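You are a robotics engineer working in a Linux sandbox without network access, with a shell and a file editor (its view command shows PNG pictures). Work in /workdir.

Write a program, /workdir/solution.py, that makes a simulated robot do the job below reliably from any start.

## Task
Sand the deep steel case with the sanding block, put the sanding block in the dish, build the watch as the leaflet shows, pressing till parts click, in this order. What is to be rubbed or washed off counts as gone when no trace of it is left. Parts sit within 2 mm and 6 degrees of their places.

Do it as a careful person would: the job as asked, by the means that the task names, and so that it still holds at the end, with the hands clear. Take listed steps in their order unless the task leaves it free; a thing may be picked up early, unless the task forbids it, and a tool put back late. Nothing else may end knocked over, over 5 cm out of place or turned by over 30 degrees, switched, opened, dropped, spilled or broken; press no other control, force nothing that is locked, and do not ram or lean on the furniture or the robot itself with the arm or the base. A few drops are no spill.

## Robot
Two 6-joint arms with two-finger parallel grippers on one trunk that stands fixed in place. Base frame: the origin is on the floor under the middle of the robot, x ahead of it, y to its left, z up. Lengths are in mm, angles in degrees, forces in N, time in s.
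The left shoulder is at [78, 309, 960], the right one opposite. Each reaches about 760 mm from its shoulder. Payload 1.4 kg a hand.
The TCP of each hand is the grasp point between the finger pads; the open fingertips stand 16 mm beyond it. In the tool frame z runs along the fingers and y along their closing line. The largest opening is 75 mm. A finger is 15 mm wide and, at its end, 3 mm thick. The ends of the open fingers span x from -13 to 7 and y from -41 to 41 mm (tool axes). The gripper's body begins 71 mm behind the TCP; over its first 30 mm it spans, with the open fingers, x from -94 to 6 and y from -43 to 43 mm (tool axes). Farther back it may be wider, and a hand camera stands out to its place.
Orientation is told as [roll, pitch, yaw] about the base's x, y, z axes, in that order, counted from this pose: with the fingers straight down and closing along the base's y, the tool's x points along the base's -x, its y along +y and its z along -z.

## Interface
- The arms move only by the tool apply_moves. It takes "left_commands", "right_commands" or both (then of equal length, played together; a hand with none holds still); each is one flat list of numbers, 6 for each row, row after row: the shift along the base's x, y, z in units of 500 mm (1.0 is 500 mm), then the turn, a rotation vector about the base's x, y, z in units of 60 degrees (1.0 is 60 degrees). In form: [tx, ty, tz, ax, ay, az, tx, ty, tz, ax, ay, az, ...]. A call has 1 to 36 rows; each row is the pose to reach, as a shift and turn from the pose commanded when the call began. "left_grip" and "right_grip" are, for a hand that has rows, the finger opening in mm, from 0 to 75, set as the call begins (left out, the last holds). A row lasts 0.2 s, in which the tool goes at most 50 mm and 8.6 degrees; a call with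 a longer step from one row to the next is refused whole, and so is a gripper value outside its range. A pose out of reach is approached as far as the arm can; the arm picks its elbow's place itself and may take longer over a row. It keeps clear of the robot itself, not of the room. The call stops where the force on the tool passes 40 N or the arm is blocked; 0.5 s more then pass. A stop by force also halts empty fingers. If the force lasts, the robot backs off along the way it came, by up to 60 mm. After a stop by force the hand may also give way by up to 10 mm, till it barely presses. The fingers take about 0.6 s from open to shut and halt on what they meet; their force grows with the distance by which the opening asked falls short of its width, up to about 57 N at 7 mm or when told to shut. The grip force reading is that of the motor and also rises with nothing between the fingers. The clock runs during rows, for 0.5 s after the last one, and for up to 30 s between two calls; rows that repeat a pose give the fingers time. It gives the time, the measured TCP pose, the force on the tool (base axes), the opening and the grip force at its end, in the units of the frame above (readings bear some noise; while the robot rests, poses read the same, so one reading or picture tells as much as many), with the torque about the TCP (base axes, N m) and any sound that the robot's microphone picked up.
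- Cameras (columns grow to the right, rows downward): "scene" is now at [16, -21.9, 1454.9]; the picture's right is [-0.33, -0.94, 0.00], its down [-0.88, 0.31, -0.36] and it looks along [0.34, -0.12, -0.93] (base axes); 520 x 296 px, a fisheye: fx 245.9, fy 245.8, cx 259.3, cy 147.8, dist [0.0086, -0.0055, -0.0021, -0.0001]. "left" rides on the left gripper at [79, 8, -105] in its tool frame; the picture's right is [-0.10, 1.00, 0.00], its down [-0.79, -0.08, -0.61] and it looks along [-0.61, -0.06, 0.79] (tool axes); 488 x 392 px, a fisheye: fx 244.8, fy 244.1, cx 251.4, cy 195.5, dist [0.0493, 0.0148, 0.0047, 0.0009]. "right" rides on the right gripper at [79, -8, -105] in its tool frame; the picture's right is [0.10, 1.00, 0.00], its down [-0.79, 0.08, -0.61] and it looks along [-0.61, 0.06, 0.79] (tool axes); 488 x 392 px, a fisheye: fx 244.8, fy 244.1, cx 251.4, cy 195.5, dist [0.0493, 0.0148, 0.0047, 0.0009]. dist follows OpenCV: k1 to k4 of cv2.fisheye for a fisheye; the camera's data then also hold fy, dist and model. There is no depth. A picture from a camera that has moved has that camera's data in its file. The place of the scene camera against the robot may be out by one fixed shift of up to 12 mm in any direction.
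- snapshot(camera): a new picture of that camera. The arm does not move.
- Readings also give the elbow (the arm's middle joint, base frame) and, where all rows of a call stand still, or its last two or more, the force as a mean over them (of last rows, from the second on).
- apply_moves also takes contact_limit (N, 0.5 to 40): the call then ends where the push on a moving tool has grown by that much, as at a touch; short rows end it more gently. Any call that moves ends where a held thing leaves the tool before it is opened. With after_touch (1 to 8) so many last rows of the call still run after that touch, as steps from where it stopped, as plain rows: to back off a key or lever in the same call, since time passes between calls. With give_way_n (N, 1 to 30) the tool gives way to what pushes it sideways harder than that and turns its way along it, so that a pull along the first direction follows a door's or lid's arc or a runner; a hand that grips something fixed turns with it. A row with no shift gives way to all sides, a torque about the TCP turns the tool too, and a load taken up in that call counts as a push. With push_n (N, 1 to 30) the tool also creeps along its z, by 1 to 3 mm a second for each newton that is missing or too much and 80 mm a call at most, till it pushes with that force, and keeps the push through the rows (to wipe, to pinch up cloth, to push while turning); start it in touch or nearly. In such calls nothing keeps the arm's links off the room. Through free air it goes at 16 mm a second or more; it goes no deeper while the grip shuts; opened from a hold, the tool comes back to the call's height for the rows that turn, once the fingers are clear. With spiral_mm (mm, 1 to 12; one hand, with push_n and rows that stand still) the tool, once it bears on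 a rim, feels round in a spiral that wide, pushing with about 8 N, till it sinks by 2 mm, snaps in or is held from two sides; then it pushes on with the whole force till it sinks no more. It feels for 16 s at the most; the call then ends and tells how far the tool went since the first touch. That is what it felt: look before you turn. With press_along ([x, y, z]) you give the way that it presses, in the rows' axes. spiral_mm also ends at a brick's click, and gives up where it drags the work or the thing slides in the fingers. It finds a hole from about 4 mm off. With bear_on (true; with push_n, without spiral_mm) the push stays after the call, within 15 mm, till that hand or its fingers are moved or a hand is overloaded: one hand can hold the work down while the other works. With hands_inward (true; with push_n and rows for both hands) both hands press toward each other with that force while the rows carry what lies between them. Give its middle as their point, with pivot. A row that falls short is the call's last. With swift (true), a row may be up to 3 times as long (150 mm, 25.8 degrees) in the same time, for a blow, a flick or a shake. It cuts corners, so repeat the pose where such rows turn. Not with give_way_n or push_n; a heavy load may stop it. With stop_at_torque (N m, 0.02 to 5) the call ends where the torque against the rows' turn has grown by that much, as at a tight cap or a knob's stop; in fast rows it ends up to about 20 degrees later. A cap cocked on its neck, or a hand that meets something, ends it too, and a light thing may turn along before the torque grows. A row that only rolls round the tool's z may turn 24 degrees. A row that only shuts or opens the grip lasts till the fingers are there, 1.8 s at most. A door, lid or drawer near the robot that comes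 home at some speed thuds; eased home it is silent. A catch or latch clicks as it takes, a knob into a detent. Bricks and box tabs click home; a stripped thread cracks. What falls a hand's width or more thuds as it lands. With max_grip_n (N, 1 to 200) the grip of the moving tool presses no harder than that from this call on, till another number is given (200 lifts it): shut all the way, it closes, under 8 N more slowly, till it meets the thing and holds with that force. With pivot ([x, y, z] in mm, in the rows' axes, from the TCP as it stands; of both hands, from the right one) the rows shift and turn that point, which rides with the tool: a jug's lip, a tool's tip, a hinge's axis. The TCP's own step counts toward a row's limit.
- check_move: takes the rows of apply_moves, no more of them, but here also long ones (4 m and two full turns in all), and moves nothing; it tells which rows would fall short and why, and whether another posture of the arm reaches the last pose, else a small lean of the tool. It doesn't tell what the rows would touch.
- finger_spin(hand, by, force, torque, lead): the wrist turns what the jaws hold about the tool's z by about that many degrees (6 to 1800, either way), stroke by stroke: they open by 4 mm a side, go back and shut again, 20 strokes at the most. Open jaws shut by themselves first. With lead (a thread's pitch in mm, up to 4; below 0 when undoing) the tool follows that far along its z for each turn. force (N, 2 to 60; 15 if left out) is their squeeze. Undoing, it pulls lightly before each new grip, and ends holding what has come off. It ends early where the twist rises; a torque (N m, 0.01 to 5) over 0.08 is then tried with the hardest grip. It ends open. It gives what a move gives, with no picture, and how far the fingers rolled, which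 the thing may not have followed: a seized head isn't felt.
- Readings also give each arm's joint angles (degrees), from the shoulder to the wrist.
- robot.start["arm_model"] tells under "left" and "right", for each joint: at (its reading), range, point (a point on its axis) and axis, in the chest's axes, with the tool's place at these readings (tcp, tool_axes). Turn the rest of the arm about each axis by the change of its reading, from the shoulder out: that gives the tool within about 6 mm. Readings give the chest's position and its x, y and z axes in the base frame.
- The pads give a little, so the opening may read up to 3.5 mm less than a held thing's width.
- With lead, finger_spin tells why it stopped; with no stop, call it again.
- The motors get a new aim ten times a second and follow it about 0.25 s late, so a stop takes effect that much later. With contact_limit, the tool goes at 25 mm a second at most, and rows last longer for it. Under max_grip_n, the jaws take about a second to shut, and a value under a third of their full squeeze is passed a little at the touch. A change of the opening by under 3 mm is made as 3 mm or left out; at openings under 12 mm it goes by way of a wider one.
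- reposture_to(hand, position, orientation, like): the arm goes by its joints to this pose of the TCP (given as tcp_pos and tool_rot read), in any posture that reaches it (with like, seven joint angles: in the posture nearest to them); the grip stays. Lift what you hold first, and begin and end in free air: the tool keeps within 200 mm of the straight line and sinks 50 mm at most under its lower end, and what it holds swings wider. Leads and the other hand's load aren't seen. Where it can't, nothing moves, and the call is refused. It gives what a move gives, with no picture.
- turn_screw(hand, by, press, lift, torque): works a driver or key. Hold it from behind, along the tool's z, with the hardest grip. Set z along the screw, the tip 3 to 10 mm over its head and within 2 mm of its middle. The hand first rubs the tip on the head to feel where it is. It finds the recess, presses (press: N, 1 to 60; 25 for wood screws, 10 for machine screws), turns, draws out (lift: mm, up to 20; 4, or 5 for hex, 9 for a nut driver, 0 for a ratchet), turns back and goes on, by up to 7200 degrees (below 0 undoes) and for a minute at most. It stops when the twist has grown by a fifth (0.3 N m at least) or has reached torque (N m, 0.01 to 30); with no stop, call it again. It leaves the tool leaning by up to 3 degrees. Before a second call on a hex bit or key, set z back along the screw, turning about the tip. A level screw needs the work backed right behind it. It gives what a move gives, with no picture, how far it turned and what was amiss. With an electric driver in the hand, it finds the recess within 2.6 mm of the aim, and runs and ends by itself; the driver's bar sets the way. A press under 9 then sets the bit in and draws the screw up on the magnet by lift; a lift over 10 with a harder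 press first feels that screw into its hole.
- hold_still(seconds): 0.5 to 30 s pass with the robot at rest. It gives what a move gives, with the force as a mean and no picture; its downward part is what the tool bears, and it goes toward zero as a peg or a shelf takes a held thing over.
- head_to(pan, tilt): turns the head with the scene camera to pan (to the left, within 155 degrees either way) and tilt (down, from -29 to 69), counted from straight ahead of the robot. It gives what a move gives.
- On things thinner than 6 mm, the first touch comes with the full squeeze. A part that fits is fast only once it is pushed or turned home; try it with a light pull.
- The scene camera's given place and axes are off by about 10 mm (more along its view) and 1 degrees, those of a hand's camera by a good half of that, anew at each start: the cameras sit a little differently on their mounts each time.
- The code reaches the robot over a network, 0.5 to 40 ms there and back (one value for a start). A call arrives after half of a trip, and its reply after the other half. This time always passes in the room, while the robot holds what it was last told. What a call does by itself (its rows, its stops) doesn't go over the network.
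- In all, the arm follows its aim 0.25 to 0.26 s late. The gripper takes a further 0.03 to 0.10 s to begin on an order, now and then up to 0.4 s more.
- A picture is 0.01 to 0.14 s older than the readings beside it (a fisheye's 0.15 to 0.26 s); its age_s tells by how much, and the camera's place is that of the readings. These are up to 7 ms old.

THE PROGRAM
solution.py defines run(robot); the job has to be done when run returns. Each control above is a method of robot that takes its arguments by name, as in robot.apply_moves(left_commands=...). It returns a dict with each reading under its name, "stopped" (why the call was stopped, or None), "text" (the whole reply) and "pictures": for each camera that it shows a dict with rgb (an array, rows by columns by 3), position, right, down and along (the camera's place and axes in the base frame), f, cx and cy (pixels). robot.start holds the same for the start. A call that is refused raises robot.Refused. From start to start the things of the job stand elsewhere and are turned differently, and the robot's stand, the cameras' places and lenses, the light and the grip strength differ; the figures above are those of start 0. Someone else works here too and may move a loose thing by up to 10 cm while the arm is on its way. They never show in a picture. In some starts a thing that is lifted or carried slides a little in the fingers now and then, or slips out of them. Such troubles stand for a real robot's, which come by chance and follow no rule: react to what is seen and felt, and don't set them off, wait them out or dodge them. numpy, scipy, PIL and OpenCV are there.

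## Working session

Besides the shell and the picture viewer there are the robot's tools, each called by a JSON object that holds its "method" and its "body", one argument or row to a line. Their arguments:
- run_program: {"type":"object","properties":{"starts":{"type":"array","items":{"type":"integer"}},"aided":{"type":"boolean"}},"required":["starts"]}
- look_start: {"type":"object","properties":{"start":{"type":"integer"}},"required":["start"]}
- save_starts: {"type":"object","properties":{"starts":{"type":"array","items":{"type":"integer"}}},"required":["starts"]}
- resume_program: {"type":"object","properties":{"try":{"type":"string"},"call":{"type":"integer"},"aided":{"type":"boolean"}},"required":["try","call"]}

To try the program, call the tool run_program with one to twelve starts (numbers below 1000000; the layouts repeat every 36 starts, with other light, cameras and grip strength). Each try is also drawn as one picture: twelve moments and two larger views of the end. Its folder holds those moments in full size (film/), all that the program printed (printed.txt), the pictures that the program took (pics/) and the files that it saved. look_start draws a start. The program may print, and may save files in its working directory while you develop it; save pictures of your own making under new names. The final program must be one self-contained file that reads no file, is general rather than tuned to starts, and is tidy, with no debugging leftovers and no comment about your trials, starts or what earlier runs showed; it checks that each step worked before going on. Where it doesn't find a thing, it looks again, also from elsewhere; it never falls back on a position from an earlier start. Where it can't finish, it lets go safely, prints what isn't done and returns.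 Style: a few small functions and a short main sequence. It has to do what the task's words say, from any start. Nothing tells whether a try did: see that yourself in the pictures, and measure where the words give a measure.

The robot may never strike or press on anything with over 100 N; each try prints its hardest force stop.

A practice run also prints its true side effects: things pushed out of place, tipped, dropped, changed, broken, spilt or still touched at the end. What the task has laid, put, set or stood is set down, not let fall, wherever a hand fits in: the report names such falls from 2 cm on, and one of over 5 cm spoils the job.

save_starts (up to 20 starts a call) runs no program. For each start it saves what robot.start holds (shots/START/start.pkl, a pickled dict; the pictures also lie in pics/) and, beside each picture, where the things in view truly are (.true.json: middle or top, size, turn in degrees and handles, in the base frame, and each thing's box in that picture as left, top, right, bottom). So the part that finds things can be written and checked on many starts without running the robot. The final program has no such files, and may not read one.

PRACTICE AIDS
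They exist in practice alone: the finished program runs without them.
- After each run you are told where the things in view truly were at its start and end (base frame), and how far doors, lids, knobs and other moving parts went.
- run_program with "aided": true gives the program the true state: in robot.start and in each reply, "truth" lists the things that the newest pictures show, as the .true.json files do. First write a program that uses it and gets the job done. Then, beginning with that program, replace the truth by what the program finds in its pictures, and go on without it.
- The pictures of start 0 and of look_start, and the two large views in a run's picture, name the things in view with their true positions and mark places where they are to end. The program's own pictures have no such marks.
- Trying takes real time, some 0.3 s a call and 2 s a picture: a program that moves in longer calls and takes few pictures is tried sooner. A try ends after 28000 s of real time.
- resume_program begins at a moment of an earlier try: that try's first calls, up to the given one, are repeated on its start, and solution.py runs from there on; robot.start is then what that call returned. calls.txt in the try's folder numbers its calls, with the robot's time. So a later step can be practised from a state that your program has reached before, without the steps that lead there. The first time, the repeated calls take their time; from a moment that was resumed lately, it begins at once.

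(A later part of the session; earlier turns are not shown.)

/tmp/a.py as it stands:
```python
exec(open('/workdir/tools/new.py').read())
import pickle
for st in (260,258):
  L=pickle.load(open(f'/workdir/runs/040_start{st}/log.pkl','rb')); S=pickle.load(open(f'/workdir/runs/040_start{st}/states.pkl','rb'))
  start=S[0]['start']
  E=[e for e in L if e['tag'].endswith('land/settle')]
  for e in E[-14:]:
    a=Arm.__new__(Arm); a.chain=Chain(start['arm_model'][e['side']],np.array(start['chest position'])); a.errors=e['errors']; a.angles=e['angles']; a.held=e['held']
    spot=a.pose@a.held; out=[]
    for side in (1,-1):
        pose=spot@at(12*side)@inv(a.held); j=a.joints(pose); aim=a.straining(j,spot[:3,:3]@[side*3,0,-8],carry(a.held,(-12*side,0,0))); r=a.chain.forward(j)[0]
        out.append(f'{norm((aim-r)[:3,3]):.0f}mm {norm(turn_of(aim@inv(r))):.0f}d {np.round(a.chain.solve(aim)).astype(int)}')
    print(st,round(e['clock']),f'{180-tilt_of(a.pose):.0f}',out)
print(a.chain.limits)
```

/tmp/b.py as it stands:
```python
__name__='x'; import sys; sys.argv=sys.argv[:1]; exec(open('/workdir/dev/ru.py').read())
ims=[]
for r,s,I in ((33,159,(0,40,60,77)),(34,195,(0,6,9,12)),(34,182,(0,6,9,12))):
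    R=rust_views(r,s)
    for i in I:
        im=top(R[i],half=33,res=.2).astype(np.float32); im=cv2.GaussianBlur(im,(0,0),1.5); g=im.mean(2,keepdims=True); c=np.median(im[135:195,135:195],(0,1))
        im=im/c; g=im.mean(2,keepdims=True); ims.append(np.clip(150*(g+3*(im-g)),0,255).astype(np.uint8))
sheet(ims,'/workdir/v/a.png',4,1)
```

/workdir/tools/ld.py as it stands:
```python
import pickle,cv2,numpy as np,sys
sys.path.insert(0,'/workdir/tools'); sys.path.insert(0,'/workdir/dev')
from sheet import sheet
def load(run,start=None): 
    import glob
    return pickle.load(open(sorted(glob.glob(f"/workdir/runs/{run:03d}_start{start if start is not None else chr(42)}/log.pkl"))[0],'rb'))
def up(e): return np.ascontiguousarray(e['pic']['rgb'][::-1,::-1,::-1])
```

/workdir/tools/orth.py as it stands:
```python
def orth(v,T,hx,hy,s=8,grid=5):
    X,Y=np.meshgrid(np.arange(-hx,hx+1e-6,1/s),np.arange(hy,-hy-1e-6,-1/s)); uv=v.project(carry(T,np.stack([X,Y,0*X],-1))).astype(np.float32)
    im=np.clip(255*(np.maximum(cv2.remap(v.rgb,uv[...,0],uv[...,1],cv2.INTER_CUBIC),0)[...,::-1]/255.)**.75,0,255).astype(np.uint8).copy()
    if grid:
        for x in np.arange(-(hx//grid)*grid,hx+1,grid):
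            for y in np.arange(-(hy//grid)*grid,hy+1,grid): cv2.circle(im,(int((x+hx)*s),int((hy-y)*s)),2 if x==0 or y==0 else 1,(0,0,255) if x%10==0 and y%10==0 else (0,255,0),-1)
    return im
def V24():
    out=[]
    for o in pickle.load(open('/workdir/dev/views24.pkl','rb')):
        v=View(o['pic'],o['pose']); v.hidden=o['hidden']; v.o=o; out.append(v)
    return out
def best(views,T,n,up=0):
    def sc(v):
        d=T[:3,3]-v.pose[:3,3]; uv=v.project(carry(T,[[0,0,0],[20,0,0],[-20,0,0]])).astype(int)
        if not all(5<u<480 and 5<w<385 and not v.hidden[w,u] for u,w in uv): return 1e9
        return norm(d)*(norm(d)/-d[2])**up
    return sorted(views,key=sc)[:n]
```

```bash
cd /workdir && cat src/60_plan.py src/70_handle.py
```

```text
# ------------------------------------------------------------------ planning

LEANS = (-15, -6, 2, 8, 14, 20, 25, 30, 35, 39)
RELAY = 9  # what it costs to set a thing down and take it anew


def hand_points(width):
    """Points on the hand that meet the things on the table first, and some in its camera's sight."""
    hulls = hand_hulls(width)
    corners = [finger[:4] + share * (finger[4:] - finger[:4]) for finger in (hulls[0], hulls[2])
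               for share in (0, .1, .2, .35, .55, .8)]
    middles = [(points[:2] + points[2:]) / 2 for points in corners]
    return np.vstack([*corners, *middles, *hulls[1:], [(75, 0, -80), (70, 0, -60), (62, 0, -40)]])


def pose_costs(arm, poses, width, heights):
    """What speaks against each of these tool poses; infinite where it is out of reach or meets something."""
    flat = poses.reshape(-1, 4, 4)
    costs = np.full(len(flat), np.inf)
    room = arm.chain.room(arm.joints(flat))
    wrist = (flat @ [40, 0, -170, 1])[:, :2]
    near = np.flatnonzero((room > 3) & (norm(wrist - arm.chain.points[0, :2] * [1, -1], axis=1) > 230))
    if len(near):
        room = np.minimum(room[near], 5 + arm.chain.room(arm.joints(at(z=CRUISE - TABLE) @ flat[near])))
        points = (flat[near] @ np.c_[hand_points(width), np.ones(len(hand_points(width)))].T).transpose(0, 2, 1)
        known, unknown = heights
        hit, close, doubtful, tall = (
            (layer[cells(points)] + TABLE - points[..., 2]).max(1).clip(0) for layer in
            (known, cv2.dilate(known, np.ones((5, 5))), unknown, np.where(unknown > 26, unknown + 10, 0)))
        lean = -np.degrees(np.arcsin(flat[near, 2, 0]))
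        cost = ((lean - 8) / 12) ** 2 + 5 * np.clip(1 - room / 18, 0, 1) ** 2 + .2 * close + .6 * hit + .1 * doubtful
        for pose in arm.shunned:
            cost += 5 * ((norm((flat[near] - pose)[:, :3, 3], axis=1) < 9) & (norm(turn_of(flat[near] @ inv(pose)), axis=1) < 10))
        costs[near] = np.where((room > 0) & (hit < 7) & (tall < 3), cost, np.inf)
    return costs.reshape(poses.shape[:-2])


def cheapest(bench, poses, width, extra=0.0, skip=None, arms=None):
    """The arm and the tool pose that serve best; an arm that is at work is liked better."""
    heights = bench.heights(skip)
    costs = np.array([pose_costs(arm, poses, width, heights) + extra + .7 * (arm is not bench.active)
                      for arm in arms or bench.arms])
    arm, index = np.unravel_index(costs.argmin(), costs.shape)
    if costs.min() == np.inf:
        raise Trouble("no arm gets there")
    return (arms or bench.arms)[arm], index


def free_spots(bench, thing):
    """A few poses for each yaw where the thing has room on the bare table before the holder."""
    clear = CELL * cv2.distanceTransform(bench.bare & (bench.heights(thing)[0] == 0), cv2.DIST_L2, 5)
    middles = GRID[::10, ::10].reshape(-1, 2)
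    middles = middles[(middles[:, 0] < bench.holder.pose[0, 3] - 50) & (abs(middles[:, 1]) < 260)]
    points, spots = thing.edges[:, :2], []
    for yaw in range(0, 360, 30):
        pose = at(0, 0, TABLE, yaw) @ at(*-thing.corners.mean(0)[:2])
        room = clear[cells(middles[:, None] + points @ pose[:2, :2].T + pose[:2, 3])].min(1)
        order = np.argsort(norm(middles - [340, 0], axis=1) - 6 * np.minimum(room, 25))
        spots += [at(*middles[k]) @ pose for k in order[room[order] > 14][:25:8]]
    return np.array(spots)


def route(bench, thing, places, extra=0.0, then=()):
    """The arm, its hold (the tool's pose on the thing) and the index of the place to go for.

    Where no hold serves both ends, a free spot to change the hold at is given instead of the index.
    A hold that also serves for one place of each set in then is liked better.
    """
    def costs(arm, poses, holds):
        return pose_costs(arm, poses[:, None] @ holds, thing.width + 9, heights)

    def best(goals, toll):
        choices = [(np.inf, None, None, None)]
        for arm, (holds, first) in starts.items():
            total = first + costs(arm, goals, holds) + np.reshape(toll, (-1, 1))
            goal, hold = np.unravel_index(total.argmin(), total.shape)
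            choices.append((total.min(), arm, holds[hold], goal))
        return min(choices, key=lambda choice: choice[0])

    heights = bench.heights(thing)
    every = np.array([grip @ fingertips(0, lean) for grip in thing.grips for lean in LEANS])
    starts = {arm: (inv(arm.held)[None], np.zeros(1)) for arm in bench.arms if arm.load is thing}
    for arm in [] if starts else bench.arms:
        first = costs(arm, thing.pose[None], every)[0] + .7 * (arm is not bench.active)
        first += (norm((every @ [*TIP, 1])[:, :2] - thing.centre[:2], axis=1) / 25) ** 2
        first += .5 * (norm(turn_of(inv(arm.pose) @ thing.pose @ every), axis=1) > 4)
        first += sum(np.minimum(costs(arm, later, every).min(0) / len(then), RELAY) for later in then)
        if first.min() < np.inf:
            keep = np.argsort(first)[:min(90, np.isfinite(first).sum())]
            starts[arm] = every[keep], first[keep]
    cost, arm, hold, index = best(places, extra)
    spots = free_spots(bench, thing) if cost > RELAY + 3 else []
    if len(spots):
        onward = np.min([(costs(arm, spots, every) + (costs(arm, places, every) + np.reshape(extra, (-1, 1))).min(0)).min(1)
                         for arm in bench.arms], 0)
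        relay = best(spots, onward + RELAY)
        if relay[0] < cost:
            return relay[1], relay[2], spots[relay[3]]
    if cost == np.inf:
        raise Trouble(f"no hold on the {thing.name} serves")
    return arm, hold, int(index)


# ------------------------------------------------------------------ looking around

OVERVIEW = [(-110, 0, 235), (-85, 70, 235), (-85, -70, 235), (-165, 0, 215), (-130, 105, 215), (-130, -105, 215)]
CLOSE_UP = [(-45, 35, 165), (-45, -35, 165)]
ALONG_LUGS = [(0, 75), (-30, 75), (-45, 100), (-60, 130)]
SURVEY = {"left": [(40, 130), (-70, 190), (-150, 40)], "right": [(-150, -130), (-130, -300), (0, -220)]}


def look_at(bench, point, eyes=OVERVIEW, arms=None):
    """Takes a picture of a point with a hand's camera at one of these offsets from it."""
    camera = np.array([79, 0, -105])
    poses = np.array([frame(fingertips(yaw, lean)[:3, :3], np.add(point, eye)) @ at(*-camera)
                      for eye in eyes for yaw in range(-105, 106, 15) for lean in LEANS])
    x, y, z = ((inv(poses) @ [*point, 1])[:, :3] - camera).T
    astray = ((np.degrees(np.arctan2(-x, z)) - 14) / 6) ** 2 + (np.degrees(np.arctan2(y, z)) / 15) ** 2
    arm, index = cheapest(bench, poses, 75, astray, arms=arms or [arm for arm in bench.arms if arm.load])
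    bench.use(arm)
    arm.travel(poses[index], None if arm.load else 75)
    return bench.look(arm)


def survey(bench):
    """Looks over the table with both arms and notes where the loose things lie."""
    views = []
    for arm in bench.arms:
        if any(other.load for other in bench.arms if other is not arm):
            continue
        for point in ((450, 0, TABLE), (540, 0, TABLE), (470, 90, TABLE), (470, -90, TABLE)):
            if not arm.tied:
                view = look_at(bench, point if bench.holder.pose is None else bench.holder.middle + point - (450, 0, TABLE), arms=[arm])
                views += [view] * arm.tied
        if not arm.tied:
            raise Trouble("the holder is not to be seen")
        views += [look_at(bench, carry(bench.holder.pose, (x, y, 0)), arms=[arm]) for x, y in SURVEY[arm.side]]
    for thing in bench.loose:
        if not bench.holding(thing):
            bench.detect(views, thing)


def search(bench, thing, anew=False):
    """Looks for a thing around its last place, then all over the table."""
    last = bench.holder.middle - (100, 0, 0) if thing.pose is None else thing.middle
    if anew:
        thing.pose = None
    for offset in ((0, 0), (-70, 70), (-70, -70), (50, 70), (50, -70)):
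        view = look_at(bench, (*last[:2] + offset, TABLE))
        if thing in [other for other in bench.loose if other in (*bench.trays, thing) and bench.detect([view], other)]:
            return
    thing.pose = None
    survey(bench)
    if thing.pose is None:
        raise Trouble(f"the {thing.name} is not to be seen")


# ------------------------------------------------------------------ handling

def persist(step, *arguments, tries=7):
    """Repeats a step that runs into trouble."""
    for _ in range(tries):
        try:
            return step(*arguments)
        except Trouble as trouble:
            print(trouble)
    raise Defeat(f"{tries} tries have failed")


def settle(bench, arm, goal, point, within, below=0.0, aside=0.0):
    """Brings a point of the tool to the pose that goal() wants after a look, within so far along the holder's axes."""
    def miss():
        return carry(arm.pose, point) - carry(goal(), point)

    def near():
        return norm(miss() @ bench.holder.pose[:3, :3] / within) < 1 + attempt / 6

    bias = np.zeros(2)
    for attempt in range(10):
        arm.arrive(at(*-bias, -below) @ goal(), aside)
        bias = np.clip(bias + .4 * miss()[:2], -2, 2)
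        if near() or attempt % 3 == 2:
            bench.look(arm)
            if near():
                return
    arm.insist(False, goal(), "does not get to its place")


def reach_for(bench, poses, opening, within, below=0.0, extra=0.0, skip=None):
    """Brings an empty hand to the best of these poses; gives the arm."""
    arm, index = cheapest(bench, poses, opening, extra, skip)
    bench.use(arm)
    arm.travel(poses[index], opening)
    bench.look(arm)
    settle(bench, arm, lambda: poses[index], TIP, within, below)
    return arm


def hover(bench, thing, places, extra, then):
    """Brings the best hand over the thing and makes sure of where it lies; gives the arm and its hold."""
    watcher, searched = None, False
    for _ in range(6):
        arm, hold, _ = route(bench, thing, places, extra, then)
        gap = inv(arm.pose) @ thing.pose @ hold
        if arm is watcher and norm(turn_of(gap)) < 12 and apart(arm.pose, thing.pose @ hold) < 20:
            return arm, hold
        bench.use(arm)
        arm.travel(thing.pose @ hold, thing.width + 10)
        watcher = arm
        if not bench.detect([bench.look(arm)], thing) and not searched:
            search(bench, thing)
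            watcher, searched = None, True
    raise Trouble(f"the {thing.name} does not stay where it was seen")


def take(bench, thing, places, extra, then):
    """Grips and lifts a thing with a hold that serves for one of the places."""
    if thing.pose is None:
        search(bench, thing)
    arm, hold = hover(bench, thing, places, extra, then)
    settle(bench, arm, lambda: thing.pose @ hold, TIP, (1.8, 1.8, 1.1 + thing.sink / 3))
    if thing.sink:
        arm.rise(-thing.sink, 3)
    arm.grip(0, 8, max_grip_n=thing.force)
    if abs(arm.width - thing.width) > 3.5:
        arm.shunned.append(arm.pose)
        arm.grip(thing.width + 10)
        search(bench, thing, anew=True)
        raise Trouble(f"the fingers missed the {thing.name}")
    arm.load, arm.held = thing, inv(arm.pose) @ thing.pose
    arm.held[1, 3] -= carry(arm.held, thing.centre)[1]
    arm.rise(20, 6, thing.aside * thing.pose[:3, 0])
    bench.look(arm)


def land(bench, arm, base, place, within, below=0.0):
    """Lowers the load to a place on the base thing, aiming so far below it."""
    def goal():
        return base.pose @ place @ inv(arm.held)

    arm.travel(goal())
    if base not in bench.look(arm).things and base in bench.loose:
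        search(bench, base)
        arm.travel(goal())
        bench.look(arm)
    settle(bench, arm, goal, arm.held[:3, 3], within, below, arm.load.aside * (base.pose @ place)[:3, 0])


def let_go(arm):
    thing, arm.load = arm.load, None
    thing.pose = arm.pose @ arm.held
    arm.grip(thing.width + 9, 5)
    arm.rise(8, 4)
    arm.rise(17)


def set_aside(bench, arm, spot):
    land(bench, arm, bench.holder, inv(bench.holder.pose) @ spot, 3.5, 4)
    let_go(arm)


def fetch(bench, thing, base, places, extra=0.0, then=()):
    """Gets the thing into a hand that reaches one of the places on the base thing; gives the arm and the place."""
    for _ in range(4):
        if not bench.holding(thing):
            take(bench, thing, base.pose @ places, extra, then)
        arm, _, goal = route(bench, thing, base.pose @ places, extra)
        if isinstance(goal, int):
            return arm, places[goal]
        set_aside(bench, arm, goal)
    raise Trouble(f"no hand gets the {thing.name} to the {base.name}")


def lay_down(bench, thing):
    """Lays a thing on a free spot of the table."""
    arm, place = fetch(bench, thing, bench.holder, inv(bench.holder.pose) @ free_spots(bench, thing))
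    set_aside(bench, arm, bench.holder.pose @ place)


def press(bench, part, pads, opening):
    """Presses a part into its seat, harder and harder, with the fingertips at one of these frames on the seat."""
    seat = bench.case.pose @ part.seat
    poses = np.array([seat @ pad @ fingertips(0, lean) for pad in pads for lean in LEANS])
    arm = reach_for(bench, poses, opening, (1.8, 1.8, 3.5), -.8, skip=part)
    touch, point = arm.aim, carry(inv(arm.pose), seat[:3, 3])
    for force, step in ((5, 8), (11, 8), (17, 8), (23, 20), (31, 45), (39, 45)):
        free = arm.play([arm.straining(arm.angles, -force * UP, point)] * 2, step)
        if bench.clicks or not free:
            break
    if free:
        arm.play([touch], 10)
    arm.rise(25)


def pinch(bench, part, yaws, twist=0.0):
    """Closes the fingers lightly round the top of the case, which centres the part on it, and turns it by twist."""
    seat = bench.case.pose @ part.seat
    poses = np.array([seat @ at(z=-.5, yaw=yaw) @ fingertips(0, lean) for yaw in yaws for lean in LEANS])
    arm = reach_for(bench, poses, 56, (1.4, 1.4, 2), skip=part)
    arm.grip(0, 8, max_grip_n=8)
    turned = inv(arm.pose) @ seat @ at(0, 0, -2, twist) @ inv(seat) @ arm.pose
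    if twist:
        arm.play([arm.aim @ between(np.eye(4), turned, share) for share in (.25, .5, .75, 1, 1)])
    arm.grip(56, 5)
    arm.rise(25)
```

```bash
cd /workdir && cat src/80_job.py; cat mk.sh; cat dev/H* 2>/dev/null | head -120
```

```text
# ------------------------------------------------------------------ the job

def turns(place, step=30):
    return np.array([place @ at(yaw=yaw) for yaw in range(0, 360, step)])


IN_DISH = turns(at(z=DISH_FLOOR))
FLOOR_MAP = np.dstack([*np.mgrid[-18:18:.5, -18:18:.5], np.full((72, 72), FLOOR)])
QUARTERS = (45, -45, -135, 135)
# The block is tipped, so that the flat of its sole bears on the rim in one quarter: its edges would catch.
ON_RIM = np.array([turns(at(yaw=angle) @ at(20.3, 0, RIM) @ frame(turn([0, 5, 0])) @ at(-4)) for angle in QUARTERS])


def watch_case(bench, sides=(1, -1)):
    """Measures how the case is turned in the holder, from one of these ends of it; gives the view."""
    place = bench.case.pose[:3, 3]
    view = look_at(bench, place, [(x, side * y, 165) for x, y in ALONG_LUGS for side in sides])
    bench.case.pose = turned_to_lugs(view, bench.case, at(*place, yaw_of(bench.holder.pose)))
    bench.locate_case(view)
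    return view


def rust_left(bench):
    """By how many per cent the brownest patch of the case's floor is browner than the floor at large."""
    view = watch_case(bench)
    pixels, eye = view.project(carry(bench.case.pose, FLOOR_MAP)), carry(inv(bench.case.pose), view.pose[:3, 3])
    at_rim = FLOOR_MAP + eye * (RIM - FLOOR) / eye[2]
    shown = view.shows(pixels) & (norm(np.array([FLOOR_MAP, at_rim])[..., :2], axis=3).max(0) < 15)
    if shown.sum() < 1000:
        arm = bench.active
        arm.insist(False, arm.pose, "does not see into the case")
    if view.sample(pixels, view.materials["yellow"])[shown].mean() > .7:
        raise Defeat("the case has left its holder")
    brown = np.log(view.sample(pixels).clip(1)) @ (100, 0, -100)
    patches = gaussian_filter(brown * shown, 5)[shown] / gaussian_filter(1.0 * shown, 5)[shown]
    return patches.max() - np.median(patches)


def rub(arm, spot, strokes=40, force=8.0, reach=13.0):
    """Strokes the block along its length about the spot where it lies.

    The soft arm drags it by a sideways force, which is corrected by where each stroke ends.
    """
    def aim(side):
        push = spot[:3, :3] @ [side * drags[side], across, -force]
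        pose = spot @ at(reach * side) @ inv(arm.held)
        return arm.straining(arm.joints(pose), push, carry(arm.held, (-reach * side, 0, 0)), most=60)

    sole, drags, across = arm.held[:3, 3], {1: .35 * force, -1: .35 * force}, 0.0
    on_rim = arm.play([arm.straining(arm.angles, -force * UP, sole)] * 2, 12)
    spot = frame(spot[:3, :3], carry(arm.pose, sole))
    for side in [1, -1] * (strokes // 2):
        if on_rim:
            free = arm.play([aim(side)] * 2, 35)
            x, y, _ = carry(inv(spot) @ arm.pose, sole)
            on_rim = free and abs(x) < 2 * reach and abs(y) < reach
            drags[side] = np.clip(drags[side] + .05 * (reach - side * x), 1, .7 * force)
            across -= .04 * y
    arm.play([arm.read] * 2, 20)
    arm.rise(20)
    arm.insist(on_rim, arm.pose, "lost its way on the rim")


def sand_quarter(bench, quarter):
    """Sands one quarter of the case with a hold that leaves the arm some reach to spare."""
    arm = bench.holding(bench.block)
    if arm and carry(inv(arm.held), TIP)[2] < 4:  # the block has slid so far that the fingers would touch the case
        lay_down(bench, bench.block)
    farther = at(x=10) @ ON_RIM
    radial = (ON_RIM[quarter, :, :2, 0] @ polar(1, QUARTERS[quarter])) ** 2
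    later = [*bench.case.pose @ farther, bench.dish.pose @ IN_DISH]
    arm, place = fetch(bench, bench.block, bench.case, farther[quarter], radial, later)
    place = at(x=-10) @ place @ at(-carry(inv(arm.held), TIP)[0])
    land(bench, arm, bench.case, place, (2.5, 2.5, 4), 1.5)
    rub(arm, bench.case.pose @ place)


def sand(bench):
    """Sands for one more round than it takes till no rust shows, for its last traces are too faint for the camera."""
    clean = 0
    for _ in range(5):
        for quarter in np.repeat(range(len(QUARTERS)), 2):
            persist(sand_quarter, bench, quarter)
        left = persist(rust_left, bench)
        clean += left < 6.5
        if clean == 2:
            return
    if left > 13:
        raise Defeat("the rust does not come off")


def clear_dish(bench):
    """Lays a strap that is in the way on the bare table."""
    if bench.dish.pose is None:
        search(bench, bench.dish)
    for strap in [strap for strap in bench.straps if strap.pose is not None]:
        points = carry(inv(bench.dish.pose) @ strap.pose, strap.edges[:, :3])
        if bench.holding(strap) or (norm(points[:, :2], axis=1) < 36).any():
            lay_down(bench, strap)


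def block_in_dish(bench):
    view = look_at(bench, bench.dish.middle)
    return bench.detect([view], bench.block) and apart(bench.block.pose, bench.dish.pose) < 20


def put_block_away(bench):
    if bench.dish.pose is None:
        search(bench, bench.dish)
    if bench.holding(bench.block) or not block_in_dish(bench):
        arm, place = fetch(bench, bench.block, bench.dish, IN_DISH)
        land(bench, arm, bench.dish, place, 3.5, 4)
        let_go(arm)
        if not block_in_dish(bench):
            raise Trouble("the block is not in the dish")


def lay_on_case(bench, part, places, within, extra=0.0):
    """Lets a part go just over one of these places on the case."""
    arm, place = fetch(bench, part, bench.case, at(z=part.drop) @ places, extra)
    land(bench, arm, bench.case, place, within)
    let_go(arm)
    part.pose = bench.case.pose @ at(z=-part.drop) @ place
    return bench.look(arm)


def drop_in(bench, part, places):
    """The ring and the dial lie loose on the floor of the case."""
    view = lay_on_case(bench, part, places, (.9, .9, 2.5))
    for eye in CLOSE_UP + [None]:
        if part in view.things and bench.seated(part, part.pose):
            return bench.fitted(part)
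        view = look_at(bench, part.middle, [eye] if eye else OVERVIEW)
    search(bench, part, anew=True)
    raise Trouble(f"the {part.name} is not in its seat")


def fit_dial(bench):
    watch_case(bench)
    drop_in(bench, bench.dial, bench.dial.seat[None])


def at_seat(bench, part):
    return part.pose is not None and not bench.holding(part) and apart(part.pose, bench.case.pose @ part.seat) < 8


def click_in(bench, part, pad_sets, opening):
    """Presses a part that lies at its seat till it clicks; tells whether it did, else notes where it lies."""
    for pads in pad_sets:
        if not bench.clicks and at_seat(bench, part):
            press(bench, part, pads, opening)
    if not bench.clicks:
        bench.detect([look_at(bench, bench.case.middle)], part)
        return False
    bench.fitted(part)
    return True


def fit_cover(bench, part, height, opening):
    """The glass and the bezel are not gripped again on the case, which would lift it, but nudged to its middle."""
    if not at_seat(bench, part):
        lay_on_case(bench, part, turns(part.seat), (.8, .8, 1.6))
    if not click_in(bench, part, [turns(at(z=height), 15)], opening):
        for yaws in (range(-60, -29, 15), range(30, 61, 15)):
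            if at_seat(bench, part):
                pinch(bench, part, yaws)
        raise Trouble(f"the {part.name} did not click")


def straighten(bench, side):
    """Turns the case by its bezel till the lugs at this end point along the bar that is to bear the strap."""
    for _ in range(4):
        watch_case(bench, [side])
        askew = yaw_of(inv(bench.holder.pose) @ bench.case.pose)
        if abs(askew) < 2.7 or any(arm.load for arm in bench.arms):
            return
        pinch(bench, bench.bezel, range(0, 360, 15), -askew)


def strap_pads(rise):
    """One fingertip goes on the strap; the other, higher by rise, goes on the glass and keeps the case from tipping."""
    slope = frame(turn([0, np.degrees(np.arcsin(rise / 40.6)), 0]))
    return [at(9, 0, 5.3, swing) @ slope @ at(-20.3, yaw=yaw) for swing in range(-12, 13, 6) for yaw in (90, -90)]


def fit_strap(bench, strap):
    straighten(bench, np.sign(strap.seat[1, 3]))
    rolls = np.array([0, 7, -7, 14, -14])
    if not bench.clicks:
        places = strap.seat @ np.array([frame(turn([roll, 0, 0])) for roll in rolls])
        lay_on_case(bench, strap, places, (.45, 1, 2.5), abs(rolls) / 2)
    if not click_in(bench, strap, [strap_pads(11), strap_pads(12.5)], 38):
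        raise Trouble(f"the {strap.name} did not click")


def finish(bench, arm):
    """Sets down what the hand still holds and takes it away."""
    if arm.load:
        lay_down(bench, arm.load)
    arm.park()


def run(robot):
    bench = Bench(robot)
    steps = [("finding the things", survey),
             ("clearing the dish", clear_dish),
             ("sanding the case", sand),
             ("putting the block in the dish", put_block_away),
             ("fitting the ring", drop_in, bench.ring, turns(bench.ring.seat)),
             ("fitting the dial", fit_dial),
             ("fitting the glass", fit_cover, bench.glass, 5, 8),
             ("fitting the bezel", fit_cover, bench.bezel, 6.8, 39),
             ("fitting the buckle strap", fit_strap, bench.buckle),
             ("fitting the tail strap", fit_strap, bench.tail),
             ("making sure that the block is still in the dish", put_block_away)]
    for number, (_, step, *arguments) in enumerate(steps):
        try:
            persist(step, bench, *arguments)
        except (Defeat, robot.Refused) as failure:
            print(f"{failure}; not done: {', '.join(name for name, *_ in steps[number:])}")
            break
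    for arm in bench.arms:
        try:
            persist(finish, bench, arm, tries=3)
        except (Defeat, robot.Refused) as failure:
            print(f"{failure}; not done: taking the {arm.side} hand away")
#!/bin/bash
# ./mk.sh            -> clean solution.py
# ./mk.sh a.py b.py  -> src + dev/a.py + harness + dev/b.py ... ("H" stands for the harness)
cd /workdir; cat src/*.py > solution.py
for f in "$@"; do if [ $f = H ]; then cat dev/harness.py; else cat dev/$f; fi >> solution.py; done
python3 -m py_compile solution.py && wc -l solution.py
```

```bash
cd /workdir && cat dev/harness.py; cat rs ev; cat tools/new.py; cat dev/g1.py; ./ev 41 260 | head -70
```

```text
# ================================================================== DEV HARNESS
import resource, pickle, builtins, functools, time, traceback
np.set_printoptions(linewidth=220, suppress=True, formatter={'float': lambda x: f'{x:g}'})
_out = open('log.txt', 'w'); LOG = []; TRUTH = {}; CLOCK = [0]; DEPTH = [0]; BENCH = []; SPY = []; QUIET = [True]; CALLS = [0]
def r1(x): return np.round(x, 1)
def r2(x): return np.round(x, 2)
def say(*a): builtins.print(f'{CLOCK[0]:6.1f}', ' ' * DEPTH[0], *a, file=_out, flush=True)
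def print(*a): say('PRINT', *a); builtins.print(*a)
def P(T):
    h = BENCH[0].holder.pose if BENCH else None; p = T[:3, 3] - (0 if T[2, 3] < 300 else (0, 0, TABLE) if h is None else h[:3, 3])
    return f'({p[0]:.1f} {p[1]:.1f} {p[2]:.1f} y{yaw_of(T):.1f} t{min(tilt_of(T),180-tilt_of(T)):.1f})'
def show(x):
    if isinstance(x, Thing): return x.name
    if isinstance(x, Arm): return x.side
    if isinstance(x, View): return f'#{getattr(x,"index","?")}'
    if isinstance(x, np.ndarray): return P(x) if x.shape == (4, 4) else str(r2(x)) if x.size < 8 else '.'
    if isinstance(x, (list, tuple)): return '[' + ' '.join(map(show, x)) + ']' if len(x) < 5 else '.'
    if isinstance(x, (float, np.floating)): return f'{x:.2f}'
    return str(x) if isinstance(x, (int, str, bool, np.bool_, type(None))) else '.'
def traced(f, name, quiet=False):
    @functools.wraps(f)
    def g(*a, **k):
        if not quiet: say('>', name, *[show(x) for x in a if show(x) != '.'], f'@{CALLS[0]}')
        DEPTH[0] += 1
        try: r = f(*a, **k)
        except Exception as e: DEPTH[0] -= 1; say('!', name, repr(e)); raise
        DEPTH[0] -= 1
        if quiet: say('=', name, *[show(x) for x in a if show(x) != '.'], '->', show(r))
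        elif r is not None: say('<', name, show(r))
        return r
    return g
NAMES = {'holder': 'deep steel case', 'case': 'deep steel case', 'parts board': 'watch parts board', 'dial': 'dial movement', 'glass': 'domed watch glass', 'bezel': 'fluted bezel'}
MID = {'glass': 2.6, 'movement ring': 2.25, 'dial': 3.6, 'bezel': 3.5, 'sanding block': 11, 'dish': 7.2, 'parts board': 9.5, 'strap rest': 8.5}
def true_text(name, pose=None):
    t = SPY[0].seen.get(NAMES.get(name, name))
    if not t or 'centre' not in t: return ''
    if pose is None or not HOLDER or BENCH[0].holder.pose is None: return f"T[{t['centre'][0]:.0f} {t['centre'][1]:.0f} {t['foot_top_z'][0]-740:.0f}..{t['foot_top_z'][1]-740:.0f} yaw {t.get('yaw')} tilt {t.get('tilt')}]"
    mid = carry(pose, {'tail strap': (56.7, 0, 1.8), 'buckle strap': (42.7, 0, 2), 'case': (2.2, 0, 5.9)}.get(name, (0, 0, MID.get(name, 0))))
    rel = np.array(t['centre']) - HOLDER[0]; err = mid - BENCH[0].holder.pose[:3, 3] - rel
    dy = wrap(yaw_of(pose) - t.get('yaw', 0) - {'dial': 90, 'case': 90, 'buckle strap': 180}.get(name, 0))
    if name not in ('dial', 'tail strap', 'buckle strap'): dy = (dy + 90) % 180 - 90
    ytxt = '' if name in ('glass', 'bezel', 'movement ring') else f' {dy:.1f}d'
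    return f"T[{rel[0]:.0f} {rel[1]:.0f} {t['foot_top_z'][0]-740:.0f}..{t['foot_top_z'][1]-740:.0f} y{t.get('yaw'):.0f} t{t.get('tilt'):.0f}] E[{err[0]:.1f} {err[1]:.1f} {err[2]:.1f}{ytxt}]"
HOLDER = []
class Spy:
    def __init__(s, robot): s.robot = robot; s.start = robot.start; s.Refused = robot.Refused; s.truth(robot.start); SPY.append(s)
    def truth(s, d):
        s.seen = {t['name']: t for t in d.get('truth') or [] if 'centre' in t or 'top' in t}; TRUTH.update(s.seen)
        c = s.seen.get('deep steel case')
        if c and not HOLDER: HOLDER.append(np.array([round((c['centre'][0] - 22) / 50) * 50 + 19.8, round(c['centre'][1] / 50) * 50, 740]))
    def snapshot(s, **k):
        d = s.robot.snapshot(**k); s.truth(d); CALLS[0] += 1; return d
    def hold_still(s, **k):
        d = s.robot.hold_still(**k); CLOCK[0] = d['clock']; CALLS[0] += 1
        if 'heard' in d['text']: say('   TEXT', [l for l in d['text'].split('\n') if 'heard' in l])
        return d
    def apply_moves(s, **k):
        if CLOCK[0] > CLOCK_LIMIT: raise RuntimeError('clock limit')
        d = s.robot.apply_moves(**k); CLOCK[0] = d['clock']; s.last = d; CALLS[0] += 1
        extra = [l for l in d['text'].split('\n') if not l.startswith(('left_', 'right_', 'chest', 'head', 'clock', 'left joints', 'right joints', 'stops so far')) and 'joints allow' not in l]
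        side = 'left' if 'left_commands' in k else 'right'
        if extra: say('   TEXT', extra, d[side + '_wrist_force'], 'width', d[side + '_grip_width'])
        return d
_look = Arm.look
def look(s, *a, **k):
    v = _look(s, *a, **k); v.index = len(LOG); st = [f.name for f in traceback.extract_stack()]
    v.entry = dict(pic=v.picture, side=s.side, read=s.read, errors=s.errors, angles=s.angles, mount=s.mount, width=s.width, balance=s.balance, aim=s.aim,
        truth=dict(s.robot.seen), clock=CLOCK[0], tag='/'.join(n for n in st[-14:] if n in TAGS), load=s.load and s.load.name, held=s.held, fits=[], pose=v.pose,
        things={t.name: t.pose for t in BENCH[0].things})
    LOG.append(v.entry); return v
Arm.look = look
_fit = View.fit
def fit(s, thing, guess, *a, **k):
    r = _fit(s, thing, guess, *a, **k); q, pose, _ = r
    if hasattr(s, 'entry'):
        s.entry['fits'].append((thing.name, guess, pose, q, s.pose)); d = inv(guess) @ pose; s.last_fit = (q, d)
    return r
View.fit = fit
_init = Bench.__init__
def init(s, robot): BENCH.append(s); _init(s, robot)
Bench.__init__ = init
def dtext(d): return f'{r1(d[:3,3])}{r1(turn_of(d))}'
_blook = Bench.look
def blook(s, arm):
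    e0 = arm.pose; h0 = arm.held; v = _blook(s, arm); F = v.entry['fits']; h = [f for f in F if f[0] == 'holder']
    v.entry.update(pose=v.pose, balance=v.balance)
    if arm.load: F = [f for f in F if f[0] == arm.load.name]
    txt = f'look #{v.index} {arm.side} {P(arm.pose @ at(z=16))} holder {max([f[3] for f in h], default=0):.2f} shift {r1(arm.pose[:3,3]-e0[:3,3])}'
    if arm.load: txt += f' | load q {F[-1][3]:.2f} d {dtext(inv(h0) @ arm.held)} at {P(arm.load.pose)} {true_text(arm.load.name, arm.load.pose)}'
    say(txt); return v
Bench.look = blook
_bfit = Bench.fit; SCORES = []
def bfit(s, view, thing, guess, *a):
    r = _bfit(s, view, thing, guess, *a); r[1] is None or SCORES.append((r[0], view.last_fit[0] if hasattr(view, 'last_fit') else 0, r[1], view.index)); return r
Bench.fit = bfit
_detect = Bench.detect
def detect(s, views, thing, anywhere=True):
    del SCORES[:]; old = thing.pose; r = _detect(s, views, thing, anywhere); S = sorted(SCORES, key=lambda f: -f[0])
    if S and not anywhere and not any(n in [f.name for f in traceback.extract_stack()] for n in ('take', 'land', 'lay_on_case')) : pass
    elif S and not anywhere and norm(thing.middle - BENCH[0].active.pose[:3, 3]) > 60: pass
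    elif S:
        nxt = [f[0] for f in S if apart(f[2], S[0][2]) > 10][:1]
        say(f'  detect {thing.name} {"any" if anywhere else ""} {"ok" if r else "NO"} #{S[0][3]} {S[0][0]:.2f} q {S[0][1]:.2f} next {r2(nxt)} {P(S[0][2])}', true_text(thing.name, S[0][2]))
    else: say(f'  detect {thing.name} nothing')
    return r
Bench.detect = detect
_wc = watch_case
def watch_case(b, *a):
    v = _wc(b, *a); say('  case', P(b.case.pose), true_text('case', b.case.pose)); return v
_arrive = Arm.arrive
def arrive(s, pose, *a):
    _arrive(s, pose, *a); say('  arrive', r1((s.pose @ at(z=16))[:3, 3] - (pose @ at(z=16))[:3, 3]), 'F', SPY[0].last[s.side + '_wrist_force'])
Arm.arrive = arrive
_route = route
def route(bench, thing, *a):
    t = time.process_time(); arm, hold, goal = _route(bench, thing, *a)
    say(f'route {thing.name} {arm.side} tool {P(thing.pose @ hold)} lean {-np.degrees(np.arcsin(hold[2,0])):.0f} goal {show(goal)} cpu {time.process_time()-t:.1f}'); return arm, hold, goal
TAGS = 'survey search look_at hover take land let_go set_aside fetch press rust_left rub sand_quarter sand clear_dish put_block_away drop_in click_in pinch fit_cover straighten fit_strap finish'.split()
for _n in TAGS:
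    if _n in globals() and _n not in ('look_at', 'hover', 'fetch'): globals()[_n] = traced(globals()[_n], _n)
TAGS += ['settle', 'lay_on_case']
_rl = rust_left
def rust_left(*a):
    m = _rl(*a); b = BENCH[0]; arm = b.holding(b.block); say('RUST', r1(m), 'tip', arm and r1(carry(inv(arm.held), TIP))); return m
_play = Arm.play
def play(s, aims, *a, **k):
    r = _play(s, aims, *a, **k)
    L = traceback.sys._getframe(1).f_locals
    if traceback.sys._getframe(1).f_code.co_name == 'rub' and 'side' in L and aims[0] is not L.get('_') and a[0] != 20:
        rel = inv(L['spot']) @ s.pose @ s.held
        say('stroke', r1(rel[:3, 3]), r1(turn_of(rel))[:2], r1(L['across']), r1(L['drags'][L['side']]), 'end', L['side'], SPY[0].last[s.side + '_wrist_force'])
    return r
Arm.play = play
def tr(tag):
    S = SPY[0].seen; out = []
    for n in ('deep steel case', 'dial movement', 'domed watch glass', 'fluted bezel', 'buckle strap', 'tail strap'):
        t = S.get(n)
        if t and HOLDER and norm((t['centre'] - HOLDER[0])[:2]) < (100 if 'strap' in n else 30):
            c = np.subtract(t['centre'], HOLDER[0]); z = np.subtract(t['foot_top_z'], 740)
            out.append(f"{n.split()[0 if 'strap' in n or 'dial' in n else -1]} {c[0]:.0f},{c[1]:.0f} y{t['yaw']:.0f} t{t['tilt']:.0f} z{z[0]:.0f}..{z[1]:.0f}")
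    say('TR', tag, ' | '.join(out))
_press = press
def press(b, part, *a):
    tr('before'); _press(b, part, *a); b.active.look(); tr(f'after clicks {b.clicks}')
STATES = []; STEP = [0]; _persist = persist
def state_of(b):
    return dict(call=CALLS[0], step=STEP[0], clock=CLOCK[0], holder=HOLDER[:], start=b.start0, bare=np.packbits(b.bare), active=b.active and b.active.side,
        loose=[t.name for t in b.parts], things={t.name: {k: v for k, v in vars(t).items() if k in ('pose', 'fitted')} for t in b.things},
        arms=[{k: (v and v.name if k == 'load' else list(v) if isinstance(v, list) else v) for k, v in vars(a).items() if k not in ('robot', 'chain')} for a in b.arms])
def persist(step, *a, **k):
    if [f.name for f in traceback.extract_stack()].count('persist') > 1 or traceback.extract_stack()[-2].name != 'run': return _persist(step, *a, **k)
    STEP[0] += 1
    if RESUME and STEP[0] < RESUME['step']: return
    if STEP[0] > LAST_STEP: return
    STATES.append(state_of(BENCH[0])); say(f'STEP {STEP[0]} @{CALLS[0]}')
    return _persist(step, *a, **k)
RESUME = None; LAST_STEP = 99; CLOCK_LIMIT = 2600
_init2 = Bench.__init__
def init2(s, robot):
    if not RESUME:
        s.start0 = {k: v for k, v in robot.start.items() if k in ('arm_model', 'chest position')}; return _init2(s, robot)
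    R = RESUME; robot.start = {**robot.start, **R['start'], 'pictures': {'left': 0, 'right': 0}}; s.start0 = R['start']
    f, n = Arm.find_mount, Arm.note; Arm.find_mount = lambda a, p: None; Arm.note = lambda a, r: setattr(a, 'read', None)
    _init2(s, robot); Arm.find_mount, Arm.note = f, n
    T = {t.name: t for t in s.things}; HOLDER[:] = R['holder']; CALLS[0] = R['call']; CLOCK[0] = R['clock']
    for n, d in R['things'].items(): vars(T[n]).update(d)
    for a, d in zip(s.arms, R['arms']): vars(a).update({'clicks': 0, 'lags': [], **d}); a.load = a.load and T[a.load]
    s.parts = [T[n] for n in R['loose']]; s.bare = np.unpackbits(R['bare'])[:s.bare.size].reshape(s.bare.shape); s.active = next((a for a in s.arms if a.side == R['active']), None)
Bench.__init__ = init2
_run = run
def run(robot):
    t = time.process_time()
    try: _run(Spy(robot))
    except Exception: say(traceback.format_exc()); builtins.print('CRASH', traceback.format_exc().splitlines()[-1])
    finally:
        say('END cpu', time.process_time() - t)
        say('MAXRSS MB', resource.getrusage(resource.RUSAGE_SELF).ru_maxrss // 1024)
        pickle.dump(LOG, open('log.pkl', 'wb')); pickle.dump(STATES, open('states.pkl', 'wb'))
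#!/bin/bash
# ./rs RUN START STEP [LAST_STEP] : append the saved state to solution.py (after ./mk.sh ... H) and tell the call number
cd /workdir; python3 - "$@" <<'P'
import sys,pickle,zlib,base64
run,start,step=map(int,sys.argv[1:4]); S=[s for s in pickle.load(open(f'runs/{run:03d}_start{start}/states.pkl','rb')) if s['step']==step][0]
open('solution.py','a').write(f"\nimport zlib,base64\nRESUME=pickle.loads(zlib.decompress(base64.b64decode({base64.b64encode(zlib.compress(pickle.dumps(S)))!r})))\nLAST_STEP={sys.argv[4] if len(sys.argv)>4 else 99}\n")
print(f'try {run:03d}_start{start} call',S['call'])
P
#!/bin/bash
# ev RUN START... : events
r=$1; shift
for s in "$@"; do echo "== $s"; grep "${P:-TR\|TEXT\|PRINT\|STEP}" $(printf "runs/%03d_start%d/log.txt" $((10#$r)) $s) | sed 's/  */ /g; s/\.0 / /g; s/\.0,/,/g' | cut -c1-${W:-170}; done
import sys,glob; sys.path.insert(0,'/workdir/tools')
from ld import *
for _f in sorted(glob.glob('/workdir/src/*.py')): exec(compile(open(_f).read(),_f,'exec'))
np.set_printoptions(linewidth=200,suppress=True)
def r1(x): return np.round(x,1)
def r2(x): return np.round(x,2)
exec(open('/workdir/tools/orth.py').read())
def table_gain(rgb):
    c=rgb[:200].reshape(-1,3).astype(float); c=c[c.sum(1)>150]; b=(c[:,2]-c[:,0])/c.sum(1); return TABLE_COLOUR/np.median(c[b>np.percentile(b,75)],0)
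def V24():
    out=[]; G={}
    O=pickle.load(open('/workdir/dev/views24.pkl','rb'))
    for o in O: G.setdefault((o['start'],o['side']),[]).append(table_gain(o['pic']['rgb']))
    for o in O:
        v=View(o['pic'],o['pose'],np.median(G[o['start'],o['side']],0)); v.hidden|=o['hidden']; v.o=o; out.append(v)
    return out
def mark(v,thing,pose,others=(),reach=2):
    e,_=v.visible_edges(thing,pose,others)
    if len(e)==0: return
    p,n,s=v.trace(e,pose,reach); q=v.project(carry(pose,e[:,:3])); v.marks=getattr(v,'marks',[])+[(q,(abs(((q-p)*n).sum(1))<.8)&(s>3))]
def draw(v,scale=3,crop=None,at=None,size=60):
    im=cv2.resize(np.clip(255*(v.rgb[...,::-1]/255.)**.75,0,255).astype(np.uint8),None,fx=scale,fy=scale,interpolation=cv2.INTER_CUBIC)
    for q,good in getattr(v,'marks',[]):
        for a,g in zip(q,good): cv2.circle(im,tuple(np.round((a+.5)*scale-.5).astype(int)),1 if scale>2.4 else 0,(0,255,0) if g else (0,0,255),-1)
    if at is not None:
        c=v.project(at[:3,3]); im=cv2.getRectSubPix(im,(int(2*size*scale),int(1.6*size*scale)),tuple(float(a) for a in np.round((c+.5)*scale-.5)))
    im=im[::-1,::-1]
    if crop: im=im[int(crop[1]*scale):int(crop[3]*scale),int(crop[0]*scale):int(crop[2]*scale)]
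    return im.copy()
def tune(views,build,p0,sig={},free=None,rounds=(3,2,2),dflt=1.5):
    """fit shape parameters; each view has .T (thing pose), optional .others; free = per-view spread of the pose"""
    keys=list(p0); x0=np.array([p0[k] for k in keys],float); x=x0.copy(); S=np.array([sig.get(k,dflt) for k in keys]); D=lambda x:dict(zip(keys,x))
    for v in views: v.d=np.zeros(6)
    P=lambda v,d:v.T@frame(turn(d[3:]),d[:3]); F=np.array(free if free else [1e-3]*6,float)**-2
    for reach in rounds:
        t=build(D(x)); ts=[build(D(x+1e-4*e)) for e in np.eye(len(x))]; dP=np.array([(u.edges[:,:3]-t.edges[:,:3])/1e-4 for u in ts])
        t.edges=np.c_[t.edges]; index={tuple(r):i for i,r in enumerate(t.edges)}; xb=x.copy(); obs=[]
        for v in views:
            e,_=v.visible_edges(t,P(v,v.d),getattr(v,'others',()))
            obs.append((np.array([index[tuple(r)] for r in e]),*v.trace(e,P(v,v.d),reach)) if len(e)>5 else None)
        for it in range(4):
            H=np.diag(S**-2.); g=(x-x0)/S**2; back=[]; R=[]; W=[]
            for v,o in zip(views,obs):
                if o is None: back.append(None); continue
                idx,uv,n,st=o; X=t.edges[idx,:3]+np.tensordot(x-xb,dP[:,idx],1); res=lambda X,d:((v.project(carry(P(v,d),X))-uv)*n).sum(1); r=res(X,v.d)
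                Jp=np.array([(res(X+.01*d[idx],v.d)-r)/.01 for d in dP]).T; Jc=np.array([(res(X,v.d+1e-3*e)-r)/1e-3 for e in np.eye(6)]).T
                w=np.clip(st/8,0,1)**2/(1+(4*r/reach)**2)**2*4/reach**2
                A=Jc.T@(w[:,None]*Jc)+np.diag(F); B=Jc.T@(w[:,None]*Jp); a=Jc.T@(w*r)+F*v.d; Ai=inv(A)
                H+=Jp.T@(w[:,None]*Jp)-B.T@Ai@B; g+=Jp.T@(w*r)-B.T@Ai@a; back.append((Ai,B,a)); R+=list(abs(r)); W+=list((abs(r)<.8)&(st>3))
            dx=-np.linalg.solve(H,g); x+=dx
            for v,b in zip(views,back):
                if b: v.d=v.d-b[0]@(b[2]+b[1]@dx)
    print(t.name,len(views),'med',r2(np.median(R)),'q',r2(np.mean(W)),' '.join(f'{k}={a:.2f}({b:.2f})' for k,a,b in zip(keys,x,np.sqrt(np.diag(inv(H))))))
    t=build(D(x))
    for v in views: v.marks=[]; v.fitted=P(v,v.d); mark(v,t,v.fitted,getattr(v,'others',()))
    return D(x)
NAMES={'holder':'deep steel case','case':'deep steel case','parts board':'watch parts board','dial':'dial movement','glass':'domed watch glass','bezel':'fluted bezel'}
def true_pose(name,T):
    t=T.get(NAMES.get(name,name))
    if t is None or 'centre' not in t: return None
    x,y,z=t['centre']; yaw=t.get('yaw',0); foot=t['foot_top_z'][0]
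    if name=='holder': return at(x-2.2,y,740,0)
    if name=='case': return at(x,y,761.7,yaw+90)@at(-2.2)
    if name=='tail strap': return at(x,y,z-1.8,yaw)@at(-56.7)
    if name=='buckle strap': return at(x,y,z-2,yaw+180)@at(-42.7)
    if name=='dial': return at(x,y,foot,yaw+90)
    return at(x,y,foot,yaw)
def merged(L):
    T={}
    for e in L: T.update(e['truth'])
    return T
def view_of(e,pose=None,balance=None):
    v=View(e['pic'],e['pose'] if pose is None else pose,e['balance'] if balance is None else balance,e.get('angles')); v.e=e
    for hull in hand_hulls(e['width'])[:-1]: v.hide(carry(v.pose@inv(e['mount']),hull))
    return v

_START0=pickle.load(open('/workdir/shots/0/start.pkl','rb'))
def fake_arm(side,mount):
    f=Arm.find_mount; Arm.find_mount=lambda s,p:mount
    a=Arm(type('R',(),{'start':_START0}),side); Arm.find_mount=f; return a

def all_things():
    T=[make_holder(),make_case(),*make_trays(),make_block(),*make_round_parts(),*make_straps()]
    return {t.name:t for t in T}
THINGS=all_things()
def last_fit(e,name,best=True):
    F=[f for f in e['fits'] if f[0]==name]; f=max(F,key=lambda f:f[3]) if best else F[-1]; return f
def shot(run,start,i,name,scale=4,size=55,marks=True,pose=None,_C={}):
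    if (run,start) not in _C: _C[run,start]=load(run,start)
    e=_C[run,start][i]; f=last_fit(e,name) if pose is None else (name,pose,pose,0,e['pose']); v=view_of(e,f[4])
    if marks:
        oth=[]
        for n,p in e['things'].items():
            if p is not None and n!=name: t=all_things()[n]; t.pose=p; oth.append(t)
        mark(v,THINGS[name],f[2],oth)
    im=draw(v,scale,at=f[2]@at(*THINGS[name].corners.mean(0)),size=size); cv2.putText(im,f'{start}#{i} q{f[3]:.2f}',(3,14),0,.5,(0,0,255),1); return im

def fake_bench(holder):
    A=Arm; globals()['Arm']=lambda r,s:type('A',(),{'load':None,'side':s})()
    b=Bench(None); globals()['Arm']=A
    b.holder.pose=holder; b.case.pose=holder@at(z=CASE_FOOT); return b
MID = {'glass': 2.6, 'movement ring': 2.25, 'dial': 3.6, 'bezel': 3.5, 'sanding block': 11, 'dish': 7.2, 'parts board': 9.5, 'strap rest': 8.5}
def true_holder(L):
    c=next(e['truth']['deep steel case'] for e in L if 'deep steel case' in e['truth'])['centre']
    return np.array([round((c[0]-22)/50)*50+19.8, round(c[1]/50)*50, 740])
def err(name,pose,truth,H,H0):
    t=truth.get(NAMES.get(name,name))
    if t is None or 'centre' not in t or pose is None: return None
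    mid=carry(pose,{'tail strap':(56.7,0,1.8),'buckle strap':(42.7,0,2),'case':(2.2,0,5.9)}.get(name,(0,0,MID.get(name,0))))
    dy=wrap(yaw_of(pose)-t.get('yaw',0)-{'dial':90,'case':90,'buckle strap':180}.get(name,0))
    if name not in ('dial','tail strap','buckle strap'): dy=(dy+90)%180-90
    if name in ('glass','bezel','movement ring'): dy=0
    return np.r_[mid-H[:3,3]-(t['centre']-H0),dy]
exec(open('/workdir/tools/new.py').read())
L=load(41,260); ims=[]; H0=true_holder(L); G=L[74]['things']['glass']
G=at(*(L[74]['things']['holder'][:3,3]+(-133,65.5,0)))
for i,e in enumerate(L):
    if i<73: continue
    v=view_of(e); s=v.sharpness(G[None,:3,3])[0]
    if s>.8 and len(ims)<12:
        im=draw(v,3,at=G@at(z=2),size=55); cv2.putText(im,f'#{i} {e["side"][0]} {s:.1f}',(3,14),0,.5,(0,0,255),1); ims.append(im)
sheet(ims,'/workdir/v/a.png',4,1)
== 260
 0 STEP 1 @0
 91.5 STEP 2 @31
 91.5 STEP 3 @31
1275.1 STEP 4 @935
1302.8 STEP 5 @951
1379.5 STEP 6 @1000
1474.9 STEP 7 @1041
1676.2 PRINT the glass is not to be seen
1809.9 PRINT the glass is not to be seen
2125.3 PRINT the glass is not to be seen
2439.3 PRINT the glass is not to be seen
2576.5 PRINT the glass is not to be seen
2710 PRINT the glass is not to be seen
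2844.8 PRINT the glass is not to be seen
2844.8 PRINT 7 tries have failed; not done: fitting the glass, fitting the bezel, fitting the buckle strap, fitting the tail strap, making sure that the block is still in
2844.8 STEP 8 @1445
2844.8 STEP 9 @1445
```

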